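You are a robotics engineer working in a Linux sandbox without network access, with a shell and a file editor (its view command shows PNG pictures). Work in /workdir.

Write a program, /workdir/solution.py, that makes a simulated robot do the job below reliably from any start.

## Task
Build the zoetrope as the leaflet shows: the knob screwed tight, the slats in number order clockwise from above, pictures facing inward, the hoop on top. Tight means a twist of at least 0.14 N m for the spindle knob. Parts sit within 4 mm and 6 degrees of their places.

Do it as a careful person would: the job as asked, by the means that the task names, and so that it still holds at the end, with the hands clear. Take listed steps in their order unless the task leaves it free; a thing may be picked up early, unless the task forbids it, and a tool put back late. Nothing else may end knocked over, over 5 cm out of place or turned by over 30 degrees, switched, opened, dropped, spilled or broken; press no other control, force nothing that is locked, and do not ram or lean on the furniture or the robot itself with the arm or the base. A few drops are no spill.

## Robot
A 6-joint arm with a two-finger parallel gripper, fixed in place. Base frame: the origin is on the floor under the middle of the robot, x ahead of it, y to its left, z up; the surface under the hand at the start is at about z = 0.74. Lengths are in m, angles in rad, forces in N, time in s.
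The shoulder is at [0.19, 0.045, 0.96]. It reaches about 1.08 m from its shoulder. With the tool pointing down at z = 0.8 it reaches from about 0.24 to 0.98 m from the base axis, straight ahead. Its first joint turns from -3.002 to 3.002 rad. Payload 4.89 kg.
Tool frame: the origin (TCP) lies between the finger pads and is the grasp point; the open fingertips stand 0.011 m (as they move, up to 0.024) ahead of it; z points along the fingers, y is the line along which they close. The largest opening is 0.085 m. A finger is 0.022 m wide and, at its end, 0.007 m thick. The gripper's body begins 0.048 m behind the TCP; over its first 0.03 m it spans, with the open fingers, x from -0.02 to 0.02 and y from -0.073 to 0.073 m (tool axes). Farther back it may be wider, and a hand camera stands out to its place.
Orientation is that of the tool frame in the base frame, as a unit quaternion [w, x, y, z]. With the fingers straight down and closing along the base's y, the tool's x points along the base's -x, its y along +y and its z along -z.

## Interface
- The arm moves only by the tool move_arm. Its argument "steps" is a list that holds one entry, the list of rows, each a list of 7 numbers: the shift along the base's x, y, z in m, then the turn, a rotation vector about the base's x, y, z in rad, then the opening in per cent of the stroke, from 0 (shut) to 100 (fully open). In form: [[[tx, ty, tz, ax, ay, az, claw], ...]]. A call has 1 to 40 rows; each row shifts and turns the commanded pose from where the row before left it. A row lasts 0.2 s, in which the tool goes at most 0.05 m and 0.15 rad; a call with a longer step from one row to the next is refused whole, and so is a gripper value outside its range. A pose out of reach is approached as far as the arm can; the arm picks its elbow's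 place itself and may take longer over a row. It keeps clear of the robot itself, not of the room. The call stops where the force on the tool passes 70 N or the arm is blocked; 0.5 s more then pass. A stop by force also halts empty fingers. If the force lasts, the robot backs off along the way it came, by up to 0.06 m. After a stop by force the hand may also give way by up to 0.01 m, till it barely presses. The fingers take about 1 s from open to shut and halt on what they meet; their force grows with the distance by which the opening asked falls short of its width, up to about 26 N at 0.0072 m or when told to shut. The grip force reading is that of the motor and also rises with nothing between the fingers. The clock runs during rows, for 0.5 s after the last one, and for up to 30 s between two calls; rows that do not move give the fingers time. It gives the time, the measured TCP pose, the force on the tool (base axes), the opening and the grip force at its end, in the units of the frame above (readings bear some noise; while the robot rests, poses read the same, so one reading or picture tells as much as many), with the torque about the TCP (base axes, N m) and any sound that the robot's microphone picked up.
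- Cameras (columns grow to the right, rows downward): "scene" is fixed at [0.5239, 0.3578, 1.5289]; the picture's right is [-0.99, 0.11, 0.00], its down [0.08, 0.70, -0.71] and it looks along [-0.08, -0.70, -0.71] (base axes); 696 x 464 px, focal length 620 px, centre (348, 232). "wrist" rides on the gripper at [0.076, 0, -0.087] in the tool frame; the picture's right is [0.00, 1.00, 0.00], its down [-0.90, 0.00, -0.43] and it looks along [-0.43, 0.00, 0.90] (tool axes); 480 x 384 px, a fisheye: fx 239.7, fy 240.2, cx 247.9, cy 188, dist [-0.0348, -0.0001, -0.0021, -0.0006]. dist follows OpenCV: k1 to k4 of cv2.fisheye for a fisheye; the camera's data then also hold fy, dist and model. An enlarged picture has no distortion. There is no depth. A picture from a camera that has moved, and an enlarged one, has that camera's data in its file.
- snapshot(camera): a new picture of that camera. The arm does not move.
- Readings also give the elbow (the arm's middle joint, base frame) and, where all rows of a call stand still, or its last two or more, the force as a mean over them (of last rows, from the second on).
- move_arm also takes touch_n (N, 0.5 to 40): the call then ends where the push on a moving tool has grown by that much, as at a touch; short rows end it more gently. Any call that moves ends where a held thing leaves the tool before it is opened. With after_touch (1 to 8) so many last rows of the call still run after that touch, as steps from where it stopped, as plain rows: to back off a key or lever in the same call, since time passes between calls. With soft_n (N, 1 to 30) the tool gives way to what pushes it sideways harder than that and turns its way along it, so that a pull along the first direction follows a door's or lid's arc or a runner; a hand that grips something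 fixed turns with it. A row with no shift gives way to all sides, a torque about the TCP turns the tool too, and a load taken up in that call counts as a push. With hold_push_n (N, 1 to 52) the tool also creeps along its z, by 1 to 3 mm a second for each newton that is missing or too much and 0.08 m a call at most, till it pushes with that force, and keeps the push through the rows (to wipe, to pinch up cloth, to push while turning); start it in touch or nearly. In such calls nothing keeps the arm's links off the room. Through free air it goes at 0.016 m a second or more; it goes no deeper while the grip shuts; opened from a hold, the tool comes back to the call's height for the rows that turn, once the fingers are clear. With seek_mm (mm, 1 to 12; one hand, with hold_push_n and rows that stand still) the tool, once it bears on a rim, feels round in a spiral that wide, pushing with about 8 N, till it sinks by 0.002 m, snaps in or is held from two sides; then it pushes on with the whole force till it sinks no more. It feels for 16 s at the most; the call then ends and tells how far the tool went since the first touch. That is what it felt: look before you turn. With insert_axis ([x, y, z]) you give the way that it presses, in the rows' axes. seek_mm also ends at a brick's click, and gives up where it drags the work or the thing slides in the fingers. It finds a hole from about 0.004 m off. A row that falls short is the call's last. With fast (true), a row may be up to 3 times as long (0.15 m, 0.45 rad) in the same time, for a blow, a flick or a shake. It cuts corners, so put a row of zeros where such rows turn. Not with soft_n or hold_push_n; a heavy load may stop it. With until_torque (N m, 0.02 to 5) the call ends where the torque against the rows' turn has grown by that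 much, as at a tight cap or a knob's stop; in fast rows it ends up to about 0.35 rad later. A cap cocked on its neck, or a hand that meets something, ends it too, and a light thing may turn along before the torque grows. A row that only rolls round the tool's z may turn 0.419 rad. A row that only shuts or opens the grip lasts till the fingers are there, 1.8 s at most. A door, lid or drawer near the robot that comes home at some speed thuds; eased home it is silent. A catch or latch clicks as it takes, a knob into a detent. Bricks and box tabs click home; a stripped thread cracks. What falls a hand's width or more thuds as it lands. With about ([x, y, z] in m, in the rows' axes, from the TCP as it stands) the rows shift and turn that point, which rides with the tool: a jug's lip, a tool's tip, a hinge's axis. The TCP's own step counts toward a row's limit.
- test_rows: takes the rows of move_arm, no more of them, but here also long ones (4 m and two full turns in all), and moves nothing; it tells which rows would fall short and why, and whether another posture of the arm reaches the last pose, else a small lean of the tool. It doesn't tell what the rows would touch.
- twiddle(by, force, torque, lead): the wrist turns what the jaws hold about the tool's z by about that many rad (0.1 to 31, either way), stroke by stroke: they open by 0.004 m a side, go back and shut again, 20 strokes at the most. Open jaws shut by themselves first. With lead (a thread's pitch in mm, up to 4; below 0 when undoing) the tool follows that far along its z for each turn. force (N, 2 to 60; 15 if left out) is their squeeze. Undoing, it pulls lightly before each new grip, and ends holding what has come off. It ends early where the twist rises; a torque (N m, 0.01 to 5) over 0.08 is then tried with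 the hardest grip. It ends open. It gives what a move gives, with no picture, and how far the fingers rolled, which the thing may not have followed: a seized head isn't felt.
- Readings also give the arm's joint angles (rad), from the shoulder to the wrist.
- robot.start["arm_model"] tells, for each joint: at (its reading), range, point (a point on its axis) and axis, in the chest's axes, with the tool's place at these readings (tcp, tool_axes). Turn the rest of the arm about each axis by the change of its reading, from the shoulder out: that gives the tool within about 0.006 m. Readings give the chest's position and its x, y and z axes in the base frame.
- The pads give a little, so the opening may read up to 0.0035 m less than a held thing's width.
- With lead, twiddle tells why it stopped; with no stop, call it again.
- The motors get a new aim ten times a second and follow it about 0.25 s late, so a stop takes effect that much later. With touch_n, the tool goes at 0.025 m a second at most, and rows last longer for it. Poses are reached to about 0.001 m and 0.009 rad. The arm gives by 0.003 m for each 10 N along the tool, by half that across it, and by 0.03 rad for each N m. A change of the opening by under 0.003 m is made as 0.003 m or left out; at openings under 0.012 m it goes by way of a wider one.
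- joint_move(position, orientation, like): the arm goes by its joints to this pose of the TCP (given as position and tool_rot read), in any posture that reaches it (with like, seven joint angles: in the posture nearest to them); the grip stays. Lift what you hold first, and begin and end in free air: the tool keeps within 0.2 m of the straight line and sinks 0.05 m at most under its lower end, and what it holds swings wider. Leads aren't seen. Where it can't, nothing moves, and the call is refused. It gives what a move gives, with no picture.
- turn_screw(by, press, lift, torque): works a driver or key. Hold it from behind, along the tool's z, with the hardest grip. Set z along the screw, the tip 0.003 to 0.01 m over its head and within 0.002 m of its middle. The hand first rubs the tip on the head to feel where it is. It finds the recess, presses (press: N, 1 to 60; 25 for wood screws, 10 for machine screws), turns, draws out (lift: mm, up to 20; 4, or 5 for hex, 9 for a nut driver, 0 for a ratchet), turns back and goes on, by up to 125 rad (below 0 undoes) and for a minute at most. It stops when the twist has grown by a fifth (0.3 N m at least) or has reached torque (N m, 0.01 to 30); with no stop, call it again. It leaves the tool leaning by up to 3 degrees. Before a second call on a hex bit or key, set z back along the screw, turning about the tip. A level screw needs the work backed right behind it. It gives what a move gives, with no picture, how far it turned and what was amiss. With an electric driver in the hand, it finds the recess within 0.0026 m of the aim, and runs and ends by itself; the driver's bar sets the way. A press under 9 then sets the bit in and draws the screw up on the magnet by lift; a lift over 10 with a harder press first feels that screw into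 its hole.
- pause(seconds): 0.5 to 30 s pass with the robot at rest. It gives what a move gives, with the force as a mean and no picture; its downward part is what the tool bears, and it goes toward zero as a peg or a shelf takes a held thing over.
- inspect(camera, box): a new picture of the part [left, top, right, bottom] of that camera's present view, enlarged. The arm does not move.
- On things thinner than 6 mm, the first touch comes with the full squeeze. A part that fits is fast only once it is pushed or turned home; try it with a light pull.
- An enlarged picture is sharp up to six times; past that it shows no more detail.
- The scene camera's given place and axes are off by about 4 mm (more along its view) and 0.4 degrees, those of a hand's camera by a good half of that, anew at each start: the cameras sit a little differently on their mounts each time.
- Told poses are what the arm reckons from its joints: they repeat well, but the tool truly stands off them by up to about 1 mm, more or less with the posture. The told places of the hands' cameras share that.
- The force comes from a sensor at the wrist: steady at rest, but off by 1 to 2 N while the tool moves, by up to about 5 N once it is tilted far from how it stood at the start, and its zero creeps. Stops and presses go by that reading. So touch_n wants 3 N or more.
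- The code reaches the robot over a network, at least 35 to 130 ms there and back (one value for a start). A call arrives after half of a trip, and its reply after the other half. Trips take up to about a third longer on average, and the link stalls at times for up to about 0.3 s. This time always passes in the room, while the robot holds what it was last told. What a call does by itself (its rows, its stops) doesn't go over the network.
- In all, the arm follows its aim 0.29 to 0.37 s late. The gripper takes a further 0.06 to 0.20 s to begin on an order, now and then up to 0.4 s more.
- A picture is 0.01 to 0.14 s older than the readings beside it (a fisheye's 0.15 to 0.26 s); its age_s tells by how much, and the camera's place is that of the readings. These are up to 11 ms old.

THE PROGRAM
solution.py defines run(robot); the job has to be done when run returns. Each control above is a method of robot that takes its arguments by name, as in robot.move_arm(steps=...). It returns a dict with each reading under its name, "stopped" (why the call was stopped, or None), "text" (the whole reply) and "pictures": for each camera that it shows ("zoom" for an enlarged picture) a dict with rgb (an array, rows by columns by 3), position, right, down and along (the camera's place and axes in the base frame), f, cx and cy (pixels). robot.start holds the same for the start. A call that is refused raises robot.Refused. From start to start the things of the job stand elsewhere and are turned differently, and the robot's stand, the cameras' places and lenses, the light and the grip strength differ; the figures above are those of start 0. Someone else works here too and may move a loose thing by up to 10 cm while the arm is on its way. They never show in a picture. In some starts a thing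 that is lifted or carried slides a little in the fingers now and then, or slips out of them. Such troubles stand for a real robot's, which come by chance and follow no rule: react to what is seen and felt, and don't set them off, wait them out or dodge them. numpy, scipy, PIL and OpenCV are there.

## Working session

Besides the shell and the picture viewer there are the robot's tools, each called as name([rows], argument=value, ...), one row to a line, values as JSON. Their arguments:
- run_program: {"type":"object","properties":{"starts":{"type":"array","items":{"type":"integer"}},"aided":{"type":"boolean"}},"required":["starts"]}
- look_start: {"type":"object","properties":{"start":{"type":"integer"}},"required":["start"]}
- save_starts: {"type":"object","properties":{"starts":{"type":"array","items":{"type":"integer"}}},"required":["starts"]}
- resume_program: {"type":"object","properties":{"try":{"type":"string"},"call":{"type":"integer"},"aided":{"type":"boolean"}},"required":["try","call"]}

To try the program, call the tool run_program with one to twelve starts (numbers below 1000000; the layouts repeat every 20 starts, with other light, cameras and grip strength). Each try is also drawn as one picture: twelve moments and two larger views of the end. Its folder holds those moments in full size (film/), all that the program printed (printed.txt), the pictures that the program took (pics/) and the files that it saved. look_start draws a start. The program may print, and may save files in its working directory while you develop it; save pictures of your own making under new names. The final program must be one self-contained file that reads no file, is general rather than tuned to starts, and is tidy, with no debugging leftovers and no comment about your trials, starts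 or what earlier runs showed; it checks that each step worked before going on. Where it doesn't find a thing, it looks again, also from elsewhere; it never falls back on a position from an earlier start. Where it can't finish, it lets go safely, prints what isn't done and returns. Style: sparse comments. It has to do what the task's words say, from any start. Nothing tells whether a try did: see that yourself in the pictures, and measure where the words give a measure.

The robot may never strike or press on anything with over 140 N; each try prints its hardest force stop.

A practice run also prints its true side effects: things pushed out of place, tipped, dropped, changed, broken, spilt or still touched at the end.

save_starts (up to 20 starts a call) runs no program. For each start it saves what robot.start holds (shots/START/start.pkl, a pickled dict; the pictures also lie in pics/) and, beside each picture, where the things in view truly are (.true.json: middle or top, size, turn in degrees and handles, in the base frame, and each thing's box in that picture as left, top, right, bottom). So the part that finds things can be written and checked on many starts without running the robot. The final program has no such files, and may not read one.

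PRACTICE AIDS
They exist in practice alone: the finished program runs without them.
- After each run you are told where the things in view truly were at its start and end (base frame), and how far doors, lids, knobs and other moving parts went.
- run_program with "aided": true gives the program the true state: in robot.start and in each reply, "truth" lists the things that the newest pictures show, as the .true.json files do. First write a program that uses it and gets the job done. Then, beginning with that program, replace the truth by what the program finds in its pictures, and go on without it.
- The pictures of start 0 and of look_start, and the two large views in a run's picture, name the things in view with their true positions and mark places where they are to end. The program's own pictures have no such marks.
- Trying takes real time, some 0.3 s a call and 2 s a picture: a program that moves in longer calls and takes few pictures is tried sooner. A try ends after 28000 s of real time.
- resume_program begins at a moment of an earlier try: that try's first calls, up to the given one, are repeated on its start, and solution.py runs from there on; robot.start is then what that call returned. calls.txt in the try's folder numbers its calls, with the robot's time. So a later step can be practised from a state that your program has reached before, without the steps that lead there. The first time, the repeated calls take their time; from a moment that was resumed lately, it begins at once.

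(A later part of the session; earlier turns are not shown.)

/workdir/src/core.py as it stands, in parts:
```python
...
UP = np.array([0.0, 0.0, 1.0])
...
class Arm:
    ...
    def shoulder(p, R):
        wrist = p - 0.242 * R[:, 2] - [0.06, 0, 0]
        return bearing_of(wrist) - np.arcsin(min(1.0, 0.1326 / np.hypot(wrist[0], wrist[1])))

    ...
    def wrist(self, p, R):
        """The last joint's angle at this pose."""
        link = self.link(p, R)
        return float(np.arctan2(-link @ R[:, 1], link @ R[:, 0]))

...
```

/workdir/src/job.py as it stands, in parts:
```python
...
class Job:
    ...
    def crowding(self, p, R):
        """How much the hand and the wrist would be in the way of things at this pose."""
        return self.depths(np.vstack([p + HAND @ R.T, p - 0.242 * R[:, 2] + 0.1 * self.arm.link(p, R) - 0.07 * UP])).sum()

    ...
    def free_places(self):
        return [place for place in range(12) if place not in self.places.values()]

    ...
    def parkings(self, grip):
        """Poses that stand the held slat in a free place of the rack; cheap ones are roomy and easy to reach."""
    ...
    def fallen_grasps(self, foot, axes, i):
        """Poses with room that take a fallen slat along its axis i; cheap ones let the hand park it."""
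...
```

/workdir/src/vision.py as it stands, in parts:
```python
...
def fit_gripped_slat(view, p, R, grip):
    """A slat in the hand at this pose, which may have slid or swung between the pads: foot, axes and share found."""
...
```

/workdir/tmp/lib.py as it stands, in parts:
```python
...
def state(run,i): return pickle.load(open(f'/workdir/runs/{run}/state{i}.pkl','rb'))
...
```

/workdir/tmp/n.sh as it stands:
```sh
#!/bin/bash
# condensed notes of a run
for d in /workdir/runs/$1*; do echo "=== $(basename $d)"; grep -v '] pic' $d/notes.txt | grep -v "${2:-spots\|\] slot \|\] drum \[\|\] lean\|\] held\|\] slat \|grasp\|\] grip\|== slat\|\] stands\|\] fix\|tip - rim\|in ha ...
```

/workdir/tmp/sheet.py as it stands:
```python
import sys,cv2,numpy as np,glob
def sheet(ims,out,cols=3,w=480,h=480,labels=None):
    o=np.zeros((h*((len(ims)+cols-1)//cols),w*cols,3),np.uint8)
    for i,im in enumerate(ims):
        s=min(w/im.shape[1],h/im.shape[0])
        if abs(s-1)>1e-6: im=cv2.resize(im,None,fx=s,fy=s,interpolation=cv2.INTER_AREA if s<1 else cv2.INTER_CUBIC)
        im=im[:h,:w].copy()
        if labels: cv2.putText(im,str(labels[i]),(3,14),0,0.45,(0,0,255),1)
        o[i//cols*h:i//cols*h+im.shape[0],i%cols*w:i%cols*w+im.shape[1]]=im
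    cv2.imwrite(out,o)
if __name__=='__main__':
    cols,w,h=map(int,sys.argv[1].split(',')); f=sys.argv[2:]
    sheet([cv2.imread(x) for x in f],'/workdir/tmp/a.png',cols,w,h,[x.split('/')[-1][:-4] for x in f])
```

```bash
cd /workdir; tmp/n.sh 044_start129 'zzzz\|spots\|insert\|drum \[\|lean 0' | cut -c1-170 | head -120
```

```text
=== 044_start129
0,0 == slat 1 239
3,1 slots [0.64 0.65 0.71 0.79 0.76 0.74 0.67 0.68 0.7 0.66 0.68 0.68]
3,1 count [0 0 0 0 0 0 0 0 0 0 0 0] 0.0
9,3 loose [ 0.0932 -0.5027 0.7529] [-0.001 0.984 -0.176] 0.08
37,10 TROUBLE it is not to be seen
39,10 == slat 1 324
42,11 slots [0.6 0.64 0.68 0.75 0.76 0.74 0.68 0.7 0.69 0.61 0.65 0.65]
42,11 count [0 0 0 0 0 0 0 0 0 0 0 0] 0.0
48,13 loose [ 0.1017 -0.5093 0.744 ] [0.005 0.997 0.071] 0.06
76,20 TROUBLE it is not to be seen
78,20 == slat 1 401
81,21 slots [0.56 0.6 0.66 0.73 0.76 0.75 0.7 0.7 0.67 0.62 0.65 0.63]
81,21 count [0 0 0 0 0 0 0 0 0 0 0 0] 0.0
87,23 loose [ 0.0809 -0.4911 0.7442] [-0.001 0.997 -0.08 ] 0.06
145,26 TROUBLE the arm cannot look there
147,26 == slat 1 436
150,27 slots [0.59 0.64 0.67 0.74 0.76 0.76 0.71 0.7 0.67 0.66 0.68 0.67]
150,27 count [0 0 0 0 0 0 0 0 0 0 0 0] 0.0
156,29 loose [ 0.1017 -0.5092 0.7443] [0.004 0.997 0.081] 0.05
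184,36 TROUBLE it is not to be seen
186,36 == slat 1 514
189,37 slots [0.6 0.65 0.68 0.75 0.76 0.74 0.68 0.7 0.69 0.63 0.67 0.65]
189,37 count [0 0 0 0 0 0 0 0 0 0 0 0] 0.0
195,39 loose [ 0.0778 -0.4883 0.7443] [ 0.01 0.997 -0.081] 0.07
247,42 TROUBLE the arm cannot look there
249,42 == slat 1 554
251,42 ASTRAY [ 1.3 1.4 -0.8] {'fast': True}
253,43 slots [0.59 0.65 0.68 0.74 0.76 0.76 0.71 0.71 0.68 0.66 0.68 0.65]
253,43 count [0 0 0 0 0 0 0 0 0 0 0 0] 0.0
259,45 loose [ 0.0902 -0.4998 0.7524] [ 0.006 -0.982 -0.191] 0.06
287,52 loose [ 0.0737 -0.8291 0.8048] [ 0.001 0.053 -0.999] 0.26
289,52 ASTRAY [-2.1 -0.6 0.2] {'fast': True}
297,55 loose [ 0.2833 -0.2565 0.7829] [ 0.074 -0.418 -0.906] 0.12
307,58 loose [ 0.5713 -0.5493 0.7864] [-0.132 0.431 -0.893] 0.25
307,58 TROUBLE it is not to be seen
309,58 == slat 2 660
312,59 slots [0.59 0.62 0.68 0.77 0.77 0.77 0.71 0.71 0.72 0.68 0.66 0.64]
312,59 count [0 0 0 0 0 0 0 0 0 0 0 0] 0.0
315,60 slat 2 [ 0.1214 -0.6903 0.748 ] 1.0 0.89 [-0.1 0.2]
322,60 grip 0.0039 [ 0.3 -0.3 -0.2] [-0.5 1.2 0.2]
326,60 TROUBLE dropped on purpose
329,60 == slat 2 681
332,61 slots [0.58 0.63 0.68 0.75 0.76 0.78 0.67 0.7 0.68 0.61 0.65 0.64]
332,61 count [0 0 0 0 0 0 0 0 0 0 0 0] 0.0
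335,62 slat 2 [ 0.123 -0.6892 0.748 ] 0.41 0.26 [ 0.4 -0.3]
341,64 loose [ 0.1503 -0.5014 0.746 ] [ 0.105 -0.992 0.07 ] 0.6
347,64 grip 0.034 [ 0.9 -0.2 -0.5] [0.4 1.5 1.1]
363,66 loose [ 0.4378 -0.2389 0.7502] [-0.013 -1. -0.009] 0.87
421,66 TROUBLE no free place of the rack is in reach
423,66 == slat 3 724
426,67 slots [0.6 0.64 0.68 0.75 0.78 0.77 0.71 0.72 0.69 0.61 0.66 0.65]
426,67 count [0 0 0 0 0 0 0 0 0 0 0 0] 0.0
429,68 slat 3 [ 0.0738 -0.8283 0.748 ] 1.0 0.92 [ 0.3 -0.3]
436,68 grip 0.0039 [ 0.2 1.5 -0.4] [-0.5 1.3 0.2]
441,69 held [-0.96 -0.46 0.7 -1.85 -8.4 ] 1.0
441,69 slot [ 0.01 -0.01] [0.001 0. ] 1.0
452,70 stands [-0.68 -1.37 -0.42] 0.67
452,70 == slat 4 757
455,71 slat 4 [ 0.0026 -0.8257 0.748 ] 1.0 0.9 [0. 0.2]
462,71 grip 0.0039 [ 0.3 1.2 -0.1] [-0.4 1.1 0.6]
466,71 TROUBLE dropped on purpose
469,71 == slat 4 777
472,72 slots [ 0.67 0.68 0.7 0.73 0.75 0.72 -0.29 0.72 0.7 0.69 0.67 0.67]
472,72 count [0 0 0 0 0 0 1 0 0 0 0 0] -0.013
475,73 slat 4 [ 0.003 -0.8261 0.748 ] 0.36 0.11 [ 0.2 -0.3]
481,75 loose [ 0.1136 -0.5089 0.7591] [-1. 0.025 -0.005] 0.1
490,78 loose [ 0.1051 -0.5518 0.7491] [-0.006 -0.99 -0.144] 0.57
492,78 pose 2.28 lean -0.19 crowd 0.0 [ 0.125 -0.522 0.767]
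496,78 grip 0.034 [-0.1 0.7 -1.9] [1.1 1.6 4.6]
501,78 pose -0.71 lean -0.33 crowd 0.0 [ 0.496 -0.231 0.772]
512,80 loose [ 0.5278 -0.2391 0.7521] [-0.083 -0.996 0.016] 0.74
716,80 TROUBLE no free place of the rack is in reach
718,80 == slat 5 840
721,81 slots [ 0.63 0.63 0.66 0.71 0.74 0.71 -0.35 0.69 0.69 0.68 0.65 0.65]
721,81 count [0 0 0 0 0 0 1 0 0 0 0 0] 0.0
724,82 slat 5 [ 0.0623 -0.7581 0.748 ] 1.0 0.87 [ 0.2 -0.1]
731,82 grip 0.0039 [-0.2 0.1 -0.4] [0. 1.4 0.1]
737,82 TROUBLE dropped on purpose
740,82 == slat 5 863
743,83 slots [ 0.63 0.65 0.68 0.69 0.72 0.72 -0.36 0.71 0.63 0.71 0.65 0.63]
743,83 count [0 0 0 0 0 0 1 0 0 0 0 0] 0.0
746,84 slat 5 [ 0.0625 -0.7586 0.748 ] 0.36 0.13 [ 0.2 -0.5]
752,86 loose [ 0.1946 -0.4182 0.7859] [-0.001 -0.037 0.999] 0.72
758,86 met [ -0.2 0.6 -10.8] [0.4 1. 1.6] [-0.17, 0.01, -0.03]
758,86 TROUBLE the fingers met something
760,86 == slat 5 881
763,87 slots [ 0.63 0.66 0.7 0.72 0.75 0.73 -0.36 0.73 0.68 0.7 0.67 0.64]
763,87 count [0 0 0 0 0 0 1 0 0 0 0 0] 0.0
769,89 loose [ 0.1929 -0.4165 0.7897] [-0.003 -0.001 1. ] 0.65
775,89 met [-0.5 0.1 -6.3] [0.2 0.8 0.9] [-0.2, 0.0, -0.04]
775,89 TROUBLE the fingers met something
777,89 == slat 5 897
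780,90 slots [ 0.65 0.64 0.69 0.74 0.77 0.73 -0.37 0.75 0.64 0.62 0.62 0.66]
780,90 count [0 0 0 0 0 0 1 0 0 0 0 0] 0.0
786,92 loose [ 0.193 -0.4163 0.7891] [-0.002 0. 1. ] 0.73
792,92 met [-0.6 0.1 -6.7] [0. 0.4 1.6] [-0.16, -0.01, -0.05]
792,92 TROUBLE the fingers met something
794,92 == slat 5 913
797,93 slots [ 0.65 0.65 0.68 0.73 0.76 0.72 -0.37 0.72 0.67 0.66 0.65 0.66]
797,93 count [0 0 0 0 0 0 1 0 0 0 0 0] 0.0
803,95 loose [ 0.1927 -0.4163 0.7893] [-0. 0. 1.] 0.69
809,95 met [ 0.2 -1.1 -6.4] [-0.1 0.9 2. ] [-0.12, -0.04, -0.01]
809,95 TROUBLE the fingers met something
811,95 == slat 5 929
814,96 slots [ 0.66 0.66 0.68 0.71 0.76 0.7 -0.36 0.69 0.59 0.64 0.66 0.66]
814,96 count [0 0 0 0 0 0 1 0 0 0 0 0] 0.0
820,98 loose [ 0.1929 -0.4164 0.7894] [-0.001 -0. 1. ] 0.74
826,98 met [ 0.4 0.7 -6.3] [0.1 1.2 1.7] [-0.15, -0.01, 0.0]
826,98 TROUBLE the fingers met something
828,98 == slat 6 944
831,99 slots [ 0.62 0.63 0.69 0.73 0.78 0.71 -0.43 0.71 0.63 0.63 0.67 0.65]
831,99 count [0 0 0 0 0 0 1 0 0 0 0 0] 0.0
834,100 slat 6 [ 0.1036 -0.7945 0.748 ] 1.0 0.92 [-0.1 -0. ]
841,100 grip 0.0039 [-0.7 0.5 -0.6] [-0.2 0.8 0.1]
846,101 held [-0.34 -0.31 0.41 -4.14 -3.85] 0.78
846,101 slot [-0. -0.01] [0.001 0.002] 1.0
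857,102 stands [-1.22 -1.03 -0.42] 1.0
857,102 == slat 7 978
860,103 slat 7 [ 0.1513 -0.6568 0.748 ] 1.0 0.86 [-0.1 -0.2]
```

```bash
cd /workdir/tmp; ls ../runs/044_start129 | head -40; cat > t2.py <<'E'
from lib import *
class R_:
    start=dict(position=[0.44,-0.2,0.95],tool_rot=[0,0,1,0],gripper_width=.045,contact_force=[0,0,0]); start['joint angles']=[0]*7
    class Refused(Exception): pass
d=state('044_start129',10)
job=Job(R_()); d['spots']=[]; job.__dict__.update(d)
print(job.rack,job.places,job.free_places(),job.strays,job.hoop,job.drum,job.tall)
job.can_approach=lambda *a: True
centre=np.array([0.4378,-0.2389,0.7502]); z=np.array([0,-1.,0])
for s in (1,-1):
  axes=np.column_stack([np.cross(s*UP,z),s*UP,z]); foot=centre-0.045*z
  for c,p,R in job.fallen_grasps(foot,axes,0):
    grip=((foot-p)@R,R.T@axes)
    if grip[0]@grip[1][:,2]<-0.04:
        pk=job.parkings(grip)
        print(round(c,2),np.round(R[:,2],2),np.round(R[:,0],2),round(job.arm.wrist(p,R),2),[(np.round(q[1],2).tolist(),np.round(q[2][:,2],2).tolist(),round(job.arm.shoulder(q[1],q[2]),2),round(job.crowding(q[1],q[2]),2)) for q in pk])
  break
E
python3 t2.py
```

```text
calls.txt
film
film.png
notes.txt
pics
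printed.txt
solution.py
state10.pkl
state11.pkl
state12.pkl
state13.pkl
state14.pkl
state15.pkl
state16.pkl
state17.pkl
state18.pkl
state19.pkl
state20.pkl
state8.pkl
state9.pkl
(array([ 0.0974, -0.7591,  0.748 ]), np.float64(2.4199535132186085)) {np.int64(3): np.int64(0), np.int64(8): np.int64(1), np.int64(4): np.int64(2), np.int64(10): np.int64(3), np.int64(6): np.int64(5), np.int64(9): np.int64(6), np.int64(2): np.int64(7), np.int64(5): np.int64(8), np.int64(7): np.int64(10), np.int64(11): np.int64(11)} [4, 9] {0: array([ 0.0966, -0.5023,  0.7676]), 1: array([ 0.4378, -0.2389,  0.7502])} [-0.078 -0.628  0.757] [ 0.2594 -0.4807  0.8205] [[ 0.2943 -0.8854  0.752 ]
 [ 0.3143 -0.8854  0.752 ]
 [ 0.2943 -0.8654  0.752 ]
 [ 0.3143 -0.8654  0.752 ]
 [ 0.3343 -0.8654  0.752 ]
 [ 0.2743 -0.8454  0.752 ]
 [ 0.2943 -0.8454  0.752 ]
 [ 0.3143 -0.8454  0.752 ]
 [ 0.3343 -0.8454  0.752 ]
 [ 0.3543 -0.8454  0.752 ]
 [ 0.3743 -0.8454  0.752 ]
 [ 0.2743 -0.8254  0.752 ]
 [ 0.2943 -0.8254  0.752 ]
 [ 0.3143 -0.8254  0.752 ]
 [ 0.3343 -0.8254  0.752 ]
 [ 0.3543 -0.8254  0.752 ]
 [ 0.3743 -0.8254  0.752 ]
 [ 0.3943 -0.8254  0.752 ]
 [ 0.2543 -0.8054  0.752 ]
 [ 0.2743 -0.8054  0.752 ]
 [ 0.2943 -0.8054  0.752 ]
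 [ 0.3143 -0.8054  0.752 ]
 [ 0.3343 -0.8054  0.752 ]
 [ 0.3543 -0.8054  0.752 ]
 [ 0.3743 -0.8054  0.752 ]
 [ 0.3943 -0.8054  0.752 ]
 [ 0.4143 -0.8054  0.752 ]
 [ 0.2543 -0.7854  0.752 ]
 [ 0.2743 -0.7854  0.752 ]
 [ 0.2943 -0.7854  0.752 ]
 [ 0.3143 -0.7854  0.752 ]
 [ 0.3343 -0.7854  0.752 ]
 [ 0.3543 -0.7854  0.752 ]
 [ 0.3743 -0.7854  0.752 ]
 [ 0.3943 -0.7854  0.752 ]
 [ 0.4143 -0.7854  0.752 ]
 [ 0.4343 -0.7854  0.752 ]
 [ 0.4543 -0.7854  0.752 ]
 [ 0.2743 -0.7654  0.752 ]
 [ 0.2943 -0.7654  0.752 ]
 [ 0.3143 -0.7654  0.752 ]
 [ 0.3343 -0.7654  0.752 ]
 [ 0.3543 -0.7654  0.752 ]
 [ 0.3743 -0.7654  0.752 ]
 [ 0.3943 -0.7654  0.752 ]
 [ 0.4143 -0.7654  0.752 ]
 [ 0.4343 -0.7654  0.752 ]
 [ 0.4543 -0.7654  0.752 ]
 [ 0.4743 -0.7654  0.752 ]
 [ 0.2943 -0.7454  0.752 ]
 [ 0.3143 -0.7454  0.752 ]
 [ 0.3343 -0.7454  0.752 ]
 [ 0.3543 -0.7454  0.752 ]
 [ 0.3743 -0.7454  0.752 ]
 [ 0.3943 -0.7454  0.752 ]
 [ 0.4143 -0.7454  0.752 ]
 [ 0.4343 -0.7454  0.752 ]
 [ 0.4543 -0.7454  0.752 ]
 [ 0.4743 -0.7454  0.752 ]
 [ 0.4943 -0.7454  0.752 ]
 [ 0.3143 -0.7254  0.752 ]
 [ 0.3343 -0.7254  0.752 ]
 [ 0.3543 -0.7254  0.752 ]
 [ 0.3743 -0.7254  0.752 ]
 [ 0.3943 -0.7254  0.752 ]
 [ 0.4143 -0.7254  0.752 ]
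 [ 0.4343 -0.7254  0.752 ]
 [ 0.4543 -0.7254  0.752 ]
 [ 0.4743 -0.7254  0.752 ]
 [ 0.4943 -0.7254  0.752 ]
 [ 0.5143 -0.7254  0.752 ]
 [ 0.5343 -0.7254  0.752 ]
 [ 0.3343 -0.7054  0.752 ]
 [ 0.3543 -0.7054  0.752 ]
 [ 0.3743 -0.7054  0.752 ]
 [ 0.3943 -0.7054  0.752 ]
 [ 0.4143 -0.7054  0.752 ]
 [ 0.4343 -0.7054  0.752 ]
 [ 0.4543 -0.7054  0.752 ]
 [ 0.4743 -0.7054  0.752 ]
 [ 0.4943 -0.7054  0.752 ]
 [ 0.5143 -0.7054  0.752 ]
 [ 0.5343 -0.7054  0.752 ]
 [ 0.5543 -0.7054  0.752 ]
 [ 0.3543 -0.6854  0.752 ]
 [ 0.3743 -0.6854  0.752 ]
 [ 0.3943 -0.6854  0.752 ]
 [ 0.4143 -0.6854  0.752 ]
 [ 0.4343 -0.6854  0.752 ]
 [ 0.4543 -0.6854  0.752 ]
 [ 0.4743 -0.6854  0.752 ]
 [ 0.4943 -0.6854  0.752 ]
 [ 0.5143 -0.6854  0.752 ]
 [ 0.5343 -0.6854  0.752 ]
 [ 0.5543 -0.6854  0.752 ]
 [ 0.5743 -0.6854  0.752 ]
 [ 0.5943 -0.6854  0.752 ]
 [ 0.3743 -0.6654  0.752 ]
 [ 0.3943 -0.6654  0.752 ]
 [ 0.4143 -0.6654  0.752 ]
 [ 0.4343 -0.6654  0.752 ]
 [ 0.4543 -0.6654  0.752 ]
 [ 0.4743 -0.6654  0.752 ]
 [ 0.4943 -0.6654  0.752 ]
 [ 0.5143 -0.6654  0.752 ]
 [ 0.5343 -0.6654  0.752 ]
 [ 0.5543 -0.6654  0.752 ]
 [ 0.5743 -0.6654  0.752 ]
 [ 0.5943 -0.6654  0.752 ]
 [ 0.6143 -0.6654  0.752 ]
 [ 0.4143 -0.6454  0.752 ]
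 [ 0.4343 -0.6454  0.752 ]
 [ 0.4543 -0.6454  0.752 ]
 [ 0.4743 -0.6454  0.752 ]
 [ 0.4943 -0.6454  0.752 ]
 [ 0.5143 -0.6454  0.752 ]
 [ 0.5343 -0.6454  0.752 ]
 [ 0.5543 -0.6454  0.752 ]
 [ 0.5743 -0.6454  0.752 ]
 [ 0.5943 -0.6454  0.752 ]
 [ 0.6143 -0.6454  0.752 ]
 [ 0.4343 -0.6254  0.752 ]
 [ 0.4543 -0.6254  0.752 ]
 [ 0.4743 -0.6254  0.752 ]
 [ 0.4943 -0.6254  0.752 ]
 [ 0.5143 -0.6254  0.752 ]
 [ 0.5343 -0.6254  0.752 ]
 [ 0.5543 -0.6254  0.752 ]
 [ 0.5743 -0.6254  0.752 ]
 [ 0.5943 -0.6254  0.752 ]
 [ 0.4543 -0.6054  0.752 ]
 [ 0.4743 -0.6054  0.752 ]
 [ 0.4943 -0.6054  0.752 ]
 [ 0.5143 -0.6054  0.752 ]
 [ 0.5343 -0.6054  0.752 ]
 [ 0.5543 -0.6054  0.752 ]
 [ 0.4743 -0.5854  0.752 ]
 [ 0.4943 -0.5854  0.752 ]
 [ 0.5143 -0.5854  0.752 ]
 [ 0.5343 -0.5854  0.752 ]
 [ 0.5143 -0.5654  0.752 ]
 [ 0.638  -0.6457  0.752 ]
 [ 0.598  -0.6257  0.752 ]
 [ 0.618  -0.6257  0.752 ]
 [ 0.638  -0.6257  0.752 ]
 [ 0.578  -0.6057  0.752 ]
 [ 0.598  -0.6057  0.752 ]
 [ 0.618  -0.6057  0.752 ]
 [ 0.558  -0.5857  0.752 ]
 [ 0.578  -0.5857  0.752 ]
 [ 0.598  -0.5857  0.752 ]
 [ 0.618  -0.5857  0.752 ]
 [ 0.538  -0.5657  0.752 ]
 [ 0.558  -0.5657  0.752 ]
 [ 0.578  -0.5657  0.752 ]
 [ 0.598  -0.5657  0.752 ]
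 [ 0.538  -0.5457  0.752 ]
 [ 0.558  -0.5457  0.752 ]
 [ 0.578  -0.5457  0.752 ]
 [ 0.878  -0.1457  0.752 ]
 [ 0.898  -0.1457  0.752 ]
 [ 0.918  -0.1457  0.752 ]
 [ 0.878  -0.1257  0.752 ]
 [ 0.898  -0.1257  0.752 ]
 [ 0.918  -0.1257  0.752 ]
 [ 0.858  -0.1057  0.752 ]
 [ 0.7249  0.0301  0.752 ]
 [ 0.7049  0.0501  0.752 ]
 [ 0.7249  0.0501  0.752 ]]
-0.62 [-0.    0.54 -0.84] [-0.   -0.84 -0.54] -2.7 [([0.1, -0.68, 0.83], [0.63, -0.56, -0.54], np.float64(-2.01), np.float64(0.35))]
-0.62 [-0.    0.45 -0.89] [ 0.   -0.89 -0.45] -2.66 [([0.1, -0.68, 0.82], [0.67, -0.59, -0.45], np.float64(-2.03), np.float64(0.36))]
2.03 [-0.    0.36 -0.93] [ 0.   -0.93 -0.36] -2.61 []
2.02 [-0.    0.27 -0.96] [ 0.   -0.96 -0.27] -2.57 []
2.01 [-0.    0.17 -0.99] [ 0.   -0.99 -0.17] -2.53 []
2.0 [-0.    0.07 -1.  ] [ 0.   -1.   -0.07] -2.49 []
2.0 [-0.   -0.03 -1.  ] [ 0.   -1.    0.03] -2.48 []
2.0 [-0.   -0.13 -0.99] [ 0.   -0.99  0.13] -2.45 []
2.01 [-0.   -0.23 -0.97] [ 0.   -0.97  0.23] -2.42 []
2.03 [-0.   -0.32 -0.95] [ 0.   -0.95  0.32] -2.39 []
2.05 [-0.   -0.42 -0.91] [ 0.   -0.91  0.42] -2.36 []
2.07 [-0.   -0.5  -0.86] [ 0.   -0.86  0.5 ] -2.34 []
2.1 [-0.   -0.59 -0.81] [ 0.   -0.81  0.59] -2.33 []
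2.13 [-0.   -0.67 -0.75] [ 0.   -0.75  0.67] -2.32 []
2.1 [-0.   -0.59 -0.81] [-0.    0.81 -0.59] 0.81 []
2.07 [-0.   -0.5  -0.86] [-0.    0.86 -0.5 ] 0.8 []
2.05 [-0.   -0.42 -0.91] [-0.    0.91 -0.42] 0.78 []
2.03 [-0.   -0.32 -0.95] [-0.    0.95 -0.32] 0.75 []
2.01 [-0.   -0.23 -0.97] [-0.    0.97 -0.23] 0.72 []
2.0 [-0.   -0.13 -0.99] [-0.    0.99 -0.13] 0.69 []
2.0 [-0.   -0.03 -1.  ] [-0.    1.   -0.03] 0.66 []
2.0 [-0.    0.07 -1.  ] [-0.    1.    0.07] 0.65 []
2.01 [-0.    0.17 -0.99] [-0.    0.99  0.17] 0.61 []
2.02 [-0.    0.27 -0.96] [0.   0.96 0.27] 0.57 []
2.03 [-0.    0.36 -0.93] [0.   0.93 0.36] 0.53 []
-0.62 [-0.    0.45 -0.89] [0.   0.89 0.45] 0.48 [([0.1, -0.68, 0.82], [0.67, -0.59, -0.45], np.float64(-2.03), np.float64(0.96))]
-0.62 [-0.    0.54 -0.84] [0.   0.84 0.54] 0.44 [([0.1, -0.68, 0.83], [0.63, -0.56, -0.54], np.float64(-2.01), np.float64(0.54))]
-0.62 [-0.    0.62 -0.78] [0.   0.78 0.62] 0.4 [([0.1, -0.68, 0.83], [0.59, -0.52, -0.62], np.float64(-1.99), np.float64(0.35))]
-0.62 [-0.    0.7  -0.72] [0.   0.72 0.7 ] 0.35 [([0.1, -0.68, 0.83], [0.54, -0.47, -0.7], np.float64(-1.96), np.float64(0.35))]
-0.61 [-0.    0.76 -0.64] [0.   0.64 0.76] 0.31 [([0.11, -0.68, 0.83], [0.48, -0.43, -0.76], np.float64(-1.93), np.float64(0.36))]
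-0.6 [-0.    0.83 -0.56] [0.   0.56 0.83] 0.26 [([0.11, -0.68, 0.84], [0.42, -0.37, -0.83], np.float64(-1.89), np.float64(0.37))]
-0.59 [-0.    0.88 -0.48] [0.   0.48 0.88] 0.22 [([0.11, -0.68, 0.84], [0.36, -0.32, -0.88], np.float64(-1.86), np.float64(0.39))]
```

```bash
cd /workdir; grep -n 'def ' src/vision.py; sed -n '/^def fit_gripped_slat/,/^def fit_free/p' src/vision.py | head -80
```

```text
5:def circle(centre, radius, axis=UP, n=48):
10:def line(a, b, n):
14:def box(centre, long, short, n=7):
21:def join(*outlines):
25:def where(outline, seen):
29:def normals_in(view, points, tangents):
35:def trace(view, outline, reach, shade):
49:def fit(views, model, guess, spread, reaches, shade=None):
57:        def misses(y):
72:def level_grid(reach, step):
77:def agreement(view, outline, shifts, step):
87:def search(views, model, reach, step):
94:def tipped(x):
98:def tilts(angle, n):
102:def ring_outline(kind, centre, axis, eye):
116:def rest_height(kind, axis):
121:def fit_ring(views, kind, centre, axis, spread, reaches=(6, 4, 3, 2, 2)):
125:    def model(x, view):
133:def fit_upright_ring(view, kind, near):
138:def fit_held_ring(view, kind, centre, axis):
148:def find_ring(views, kind, near, reach, floors):
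163:def fit_circle(views, centre, axis, radius, spread, reaches):
170:def slot_outline(angle):
180:def drum_outline(centre, yaw, axis=UP):
185:def find_drum(view, near, reach=0.012, axis=UP, seen=lambda yaw: True, spread=(0.005, 0.005, 0.005, 0.02, 0.02)):
196:def find_fallen_drum(view, near):
206:def fit_held_drum(view, centre, axis, pivot, boxes):
217:def calibrate(views, centre, yaw):
219:    def model(x, view):
228:def tones(colours):
234:def redness(tone):
238:def woodness(tone):
242:def find_round(view, centre, half, shade, rims):
257:def disc(outer, inner=0.0):
267:    def __init__(self, view, grounds, centre, half, res=0.002):
279:    def at(self, field, points):
285:    def bulky(self):
291:    def spots(self):
313:def ground_tones(base_view, base, drum_view, drum):
320:def slat_axes(facing, lean=0.0):
326:def face_outline(foot, axes):
333:def rack_place(centre, facing, place):
337:def rough_rack(plan):
355:def rack_outline(centre, facing, places, leans):
359:def search_rack(view, centre, facing, places):
366:def fit_rack(view, centre, facing, places):
381:def fit_free_places(view, centre, facing, places, boxes):
383:    def slots(x):
395:def numeral(number):
418:def number_scores(view, foot, axes):
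428:def slat_outline(centre, axes, eye):
439:def depth_of(axes):
444:def slat_spots(view, near, reach):
453:def find_slat(views, k, near, reach):
455:    def guess(floor, axes):
478:def hidden(points, eye, boxes):
488:def slat_box(foot, axes):
492:def slot_place(centre, yaw, slot):
498:def sight_slot(view, centre, yaw, slot, boxes):
500:    def seen(angle):
512:def edge_outline(foot, axes, eye):
520:def fit_held_slat(view, foot, axes):
524:    def pose(x):
535:def fit_standing_slat(view, foot, axes):
537:    def model(x, _):
548:def standing_slats(view, centre):
552:    def scores(yaw, slot):
564:def fit_gripped_slat(view, p, R, grip):
566:    def pose(x):
569:    def model(x, _):
def fit_gripped_slat(view, p, R, grip):
    """A slat in the hand at this pose, which may have slid or swung between the pads: foot, axes and share found."""
    def pose(x):
        return p + R @ (pivot + x[:3] + turn(x[3:]) @ (grip[0] - pivot)), R @ turn(x[3:]) @ grip[1]

    def model(x, _):
        centre, axes, _ = slat_box(*pose(x))
        in_front = centre + (view.p - centre) @ axes[:, 1] * axes[:, 1]
        return join(slat_outline(centre, axes, view.p), slat_outline(centre, axes, in_front))

    pivot = grip[0] + ([0, 0, 0.02] - grip[0]) @ grip[1][:, 2] * grip[1][:, 2]
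    slides, tried = level_grid(0.006, 0.0005)[:, [0, 2, 1]], []
    for swung in np.arange(-25, 26) * 0.02:
        scores = agreement(view, model(np.array([0, 0, 0, 0, swung, 0]), view), slides @ R.T, 0.0005)
        tried += [(scores[i], [*slides[i], 0, swung, 0]) for i in np.argsort(-scores)[:3]]
    fits = [fit([view], model, x, [0.001, 0.0005, 0.001, 0.01, 0.02, 0.01], (8, 4, 2, 2), BRIGHTER) for _, x in sorted(tried, reverse=True)[:20]]
    x, share = max(fits, key=lambda f: f[1] - 0.2 * abs(f[0][4]))
    note('gripped', np.round(x * 1e3, 1), round(share, 2))  #DEV
    return *pose(x), share
```

```bash
cd /workdir; for r in 021 022 023; do tmp/n.sh $r 'zzzz\|spots' | tail -22; done; grep -n -A22 'def set_down' runs/023*/solution.py
```

```text
333,48 set down [0.1 0.2 0.1] [1.6 0. 1. ] 0.0339
341,50 loose [ 0.5122 -0.279 0.7495] [-0.015 -1. 0.014] 0.74
342,50 pose 1.25 lean -0.1 crowd 0.0 [ 0.501 -0.26 0.773]
346,50 grip 0.0339 [-0.9 -0.2 -0.4] [1.3 1. 0.8]
348,50 pose 1.6 lean -0.1 crowd 0.0 [ 0.501 -0.26 0.772]
351,50 set down [-0.7 -0.2 -0. ] [0.7 0.7 0.7] 0.0339
359,52 loose [ 0.5114 -0.2789 0.7496] [-0.004 -1. 0.011] 0.74
360,52 pose 1.25 lean -0.1 crowd 0.0 [ 0.501 -0.26 0.773]
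364,52 grip 0.0339 [-0.3 -0.6 -0.2] [1. 1. 0.7]
366,52 pose 1.6 lean -0.1 crowd 0.0 [ 0.502 -0.261 0.772]
369,52 set down [-0.1 -0.9 0.2] [1.2 0.2 1.2] 0.0339
377,54 loose [ 0.5117 -0.28 0.7496] [-0.008 -1. 0.01 ] 0.6
378,54 pose 1.25 lean -0.1 crowd 0.0 [ 0.501 -0.262 0.773]
382,54 grip 0.0339 [-0.3 -0.7 0. ] [1. 0.7 0.6]
384,54 pose 1.6 lean -0.1 crowd 0.0 [ 0.502 -0.261 0.773]
387,54 set down [-0.3 0.2 0.1] [1.5 0.5 0.8] 0.0339
395,56 loose [ 0.5122 -0.279 0.7496] [-0.009 -1. 0.015] 0.74
396,56 pose 1.25 lean -0.1 crowd 0.0 [ 0.501 -0.26 0.773]
400,56 grip 0.0339 [ 0.3 -0.5 -0.4] [0.9 0.5 0.6]
402,56 pose 1.6 lean -0.1 crowd 0.0 [ 0.502 -0.261 0.772]
405,56 set down [ 0.2 -0.6 0.2] [1.4 0.4 1.5] 0.0339
407,56 TROUBLE it cannot be stood up
18,6 loose [ 0.1678 -0.6465 0.7503] [ 0.007 -1. 0.02 ] 0.87
19,6 pose -0.07 lean -0.7 crowd 0.0 [ 0.142 -0.621 0.773]
29,8 loose [ 0.1679 -0.6465 0.7503] [ 0.011 -1. 0.02 ] 0.87
30,8 pose 0.0 lean 0.6 crowd 0.0 [ 0.175 -0.653 0.778]
33,8 drag [ 0.5 -1.3 -0.9] [0.7 2.6 0.6] [0.73 0.69 0. ]
34,8 ASTRAY [-0.1 -0.7 -2.2] {'hold_push_n': 5, 'insert_axis': [0, 0, -1]} clock: 474.1
position: [0.2115, -0.6209, 0.7752]
tool_rot: [-0.205, 0.684, 0.667, 0.214]
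contact_force: [0.4, 2.3, -0.5]
wrist_torque: [-0.27, 0.11, 0
34,8 dragged [36.7 32.4 -3.1] [ 0.4 2.3 -0.5]
41,10 loose [ 0.1852 -0.6287 0.7495] [ 0.017 -1. 0.018] 0.71
42,10 pose -0.07 lean -0.7 crowd 0.0 [ 0.16 -0.603 0.773]
52,12 loose [ 0.1845 -0.6292 0.7523] [-0.019 -0.999 -0.049] 0.72
53,12 pose 0.03 lean 0.6 crowd 0.0 [ 0.193 -0.633 0.78 ]
56,12 ASTRAY [0.8 0.3 2.2] {'touch_n': 4} clock: 500.0
position: [0.1942, -0.6326, 0.7775]
tool_rot: [-0.243, 0.543, 0.786, 0.169]
contact_force: [0.3, 2.6, 2.2]
wrist_torque: [-0.23, 0.13, 0.
56,12 drag [ 0.8 0.3 -2.8] [0.3 2.6 2.2] [0.41 0.91 0. ]
57,12 dragged [21.7 45.5 -4.3] [0.6 2.2 0. ]
=== 023_start43
0,0 == the full round of slats 432
3,1 slots [-0.27 0.5 -0.26 0.69 0.72 -0.22 0.6 0.06 -0.28 -0.27 -0.26 0.58]
3,1 count [1 0 1 0 0 1 0 1 1 1 1 0] -0.004
9,3 loose [ 0.1681 -0.6464 0.7498] [ 0.017 -1. 0.012] 0.87
10,3 pose -0.03 lean -0.6 crowd 0.0 [ 0.144 -0.622 0.774]
14,3 grip 0.0339 [0.9 0.5 1.1] [ 1.7 -0.5 1.8]
16,3 pose 0.01 lean 0.97 crowd 0.0 [ 0.534 -0.291 0.827]
22,5 set down [ 0.3 0.8 -0.1] [-0.3 2.8 0.2] 0.0339
30,7 loose [ 0.4883 -0.2591 0.7751] [ 0.131 -0.664 0.736] 0.2
39,10 loose [ 0.4697 -0.2555 0.7494] [-0.027 -1. -0.011] 0.79
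40,10 pose -0.08 lean -0.6 crowd 0.0 [ 0.44 -0.239 0.774]
44,10 grip 0.0 [ 0.3 -0.2 0.2] [1.5 0.1 1.5]
1347:    def set_down(self, grip):
1348-        """Sets the held slat down on the drum floor's former place: upright if the hand can lean that far, else flat."""
1349-        options = []
1350-        for facing, lean in product(np.arange(24) * np.pi / 12, (0, np.pi / 2, -np.pi / 2)):
1351-            axes = slat_axes(facing, lean)
1352-            R = axes @ grip[1].T
1353-            if -R[2, 2] > np.cos(MOST_LEAN):
1354-                options.append((abs(lean), self.spare + depth_of(axes) * UP - SLAT[2] / 2 * axes[:, 2] - R @ grip[0], R))
1355-        p, R = self.best_pose(options, OVER_SLATS)
1356-        self.travel(p + 0.012 * UP, R, OVER_SLATS)
1357-        self.check_held()
1358-        self.arm.send(self.arm.still(4)); self.look(around(self.spare + 0.045 * UP, 0.05), around(self.spare + 0.09 * UP, 0.02), around(self.spare, 0.02)); pickle.dump((grip, p, R), open(f'grip{_N[1]}.pkl', 'wb'))  #DEV
1359-        self.arm.feel(p - 0.002 * UP, R, 4, 0.002)
1360-        self.look(around(self.spare + 0.045 * UP, 0.05), around(self.spare + 0.09 * UP, 0.02), around(self.spare, 0.02))  #DEV
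1361-        note('set down', np.round((self.arm.p - p) * 1e3, 1), np.round(self.arm.force, 1), self.arm.width)  #DEV
1362-        self.release(0.05)
1363-
1364-    def drag_out(self, centre):
1365-        """Draws a slat into the open under the shut fingers; gives about where it then is."""
1366-        arm, offsets = self.arm, centre[:2] - self.things()[:, :2]
1367-        away = unit([*(offsets / np.linalg.norm(offsets, axis=1, keepdims=True) ** 4).sum(0), 0])
1368-        axes = [down(bearing_of(away) + yaw, lean) for yaw in np.arange(8) * np.pi / 4 for lean in (-0.55, -0.3, 0, 0.3, 0.6)]
1369-        p, R = self.best_pose([(0, centre + 0.01 * away + 0.008 * UP - fingertip(0) * R[:, 2], R) for R in axes], OVER_SPINDLE)
```

```bash
cd /workdir
cp -r src tmp/src_bak9; cat tmp/ed.py; sed -n 318,336p src/vision.py; sed -n 426,477p src/vision.py; tail -5 runs/042_start129/calls.txt; sed -n 186,190p runs/042_start129/calls.txt | cut -c1-150; grep -n '==' runs/042_start129/notes.txt | head -12
```

```text
class F:
    def __init__(s,name): s.P=f'/workdir/src/{name}.py'; s.s=open(s.P).read()
    def __enter__(s): return s
    def __exit__(s,t,*a):
        if t is None: open(s.P,'w').write(s.s)
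    def rep(s,a,b,new):
        i=s.s.index(a); j=s.s.index(b,i) if b else len(s.s); s.s=s.s[:i]+new+s.s[j:]
    def sub(s,a,b):
        assert a in s.s,a
        s.s=s.s.replace(a,b)


def slat_axes(facing, lean=0.0):
    """Across a slat, out of its picture, and up."""
    across = heading(facing - np.pi / 2)
    return turn(across * lean) @ np.column_stack([across, heading(facing), UP])


def face_outline(foot, axes):
    """The border of a slat's picture, and the line where the slat leaves the rack."""
    corners = [(-0.0158, 0.03), (-0.0158, 0.0824), (0.0158, 0.0824), (0.0158, 0.03), (-0.015, 0.009), (0.015, 0.009)]
    a, b, c, d, e, f = foot + np.array([[x, SLAT[1] / 2, z] for x, z in corners]) @ axes.T
    return join(line(a, b, 6), line(b, c, 6), line(c, d, 6), line(e, f, 4))


def rack_place(centre, facing, place):
    return centre + slat_axes(facing) @ [0.045 * (place % 6 - 2.5), 0.0275 - 0.055 * (place // 6), 0]




def slat_outline(centre, axes, eye):
    sight, lines = (eye - centre) @ axes, []
    normal = np.sign(sight[1]) * axes[:, 1]
    for i, j, n in ((0, 2, 12), (2, 0, 7)):
        for s in (1, -1):
            middle = centre + s * SLAT[i] / 2 * axes[:, i] + SLAT[1] / 2 * normal * np.sign(SLAT[i] / 2 - s * sight[i])
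            along = 0.46 * SLAT[j] * np.cross(normal, s * axes[:, i])
            lines.append(line(middle - along, middle + along, n))
    return join(*lines)


def depth_of(axes):
    """How far a slat reaches below its middle."""
    return np.abs(axes[2]) @ SLAT / 2


def slat_spots(view, near, reach):
    """Places where something like a slat lies, the likeliest first."""
    shifts, centre = level_grid(reach, 0.004), at_height(near, MAT)
    scores = np.max([agreement(view, slat_outline(centre, slat_axes(a, np.pi / 2), view.p), shifts, 0.004) for a in np.arange(24) * np.pi / 24], 0)
    field = scores.reshape(round(len(scores) ** 0.5), -1)
    peaks = np.flatnonzero(field == cv2.dilate(field, np.ones((13, 13))))
    return centre + shifts[peaks[np.argsort(-scores[peaks])]]


def find_slat(views, k, near, reach):
    """The foot and axes of slat k, which lies, leans or stands about near(height), and how surely it is that."""
    def guess(floor, axes):
        centre = near(floor + depth_of(axes))
        score, shift = search(views, lambda view: slat_outline(centre, axes, view.p), reach, reach / 6)
        return score, centre + shift, axes

    turns = np.arange(36) * np.pi / 18
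    poses = [slat_axes(a, lean) for a in turns for lean in (1.35, 1.05, 0.75, 0.45)]
    poses += [axes for a in turns[:18] for axes in (slat_axes(a), slat_axes(a, np.pi / 2), slat_axes(a) @ turn([0, np.pi / 2, 0]))]
    guesses = [guess(floor, axes) for floor in FLOORS for axes in poses]
    best = None, None, -1.0
    for _, centre, axes in sorted(guesses, key=lambda g: -g[0])[:10]:
        scale = views[0].f / np.linalg.norm(centre - views[0].p)
        x, share = fit(views, lambda x, view: slat_outline(x[:3], turn(x[3:]) @ axes, view.p), [*centre, 0, 0, 0],
                       [0.003] * 3 + [0.1] * 3, (round(0.004 * scale), round(0.002 * scale), 3, 2, 2), BRIGHTER)
        for flip in ([1, 1, 1], [-1, -1, 1], [-1, 1, -1], [1, -1, -1]):
            turned = turn(x[3:]) @ axes * flip
            foot = x[:3] - SLAT[2] / 2 * turned[:, 2]
            scores = np.max([number_scores(view, foot, turned) for view in views], 0)
            sure = share * (2 * scores[k] - scores.max())
            best = max(best, (foot, turned, sure), key=lambda b: b[2])
    return best


992 713.2 s move_arm
993 713.3 s test_rows
994 713.3 s test_rows
995 713.4 s test_rows
996 714.2 s move_arm
186 236.9 s test_rows
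187 238.9 s move_arm
188 239.0 s inspect
189 239.5 s test_rows
190 240.8 s move_arm
1:[c0 p0] == finding the parts 0
20:[c27 p11] == the column 24
33:[c54 p15] == the lower collar 79
45:[c80 p19] == the bearing 109
57:[c108 p23] == the drum floor 142
67:[c133 p26] == the upper collar 176
79:[c161 p30] == the knob 207
89:[c182 p33] == reading the slats' numbers 233
94:[c188 p35] == slat 1 239
100:[c204 p36] == slat 1 257
116:[c283 p43] == slat 1 299
127:[c363 p46] == slat 1 332
```

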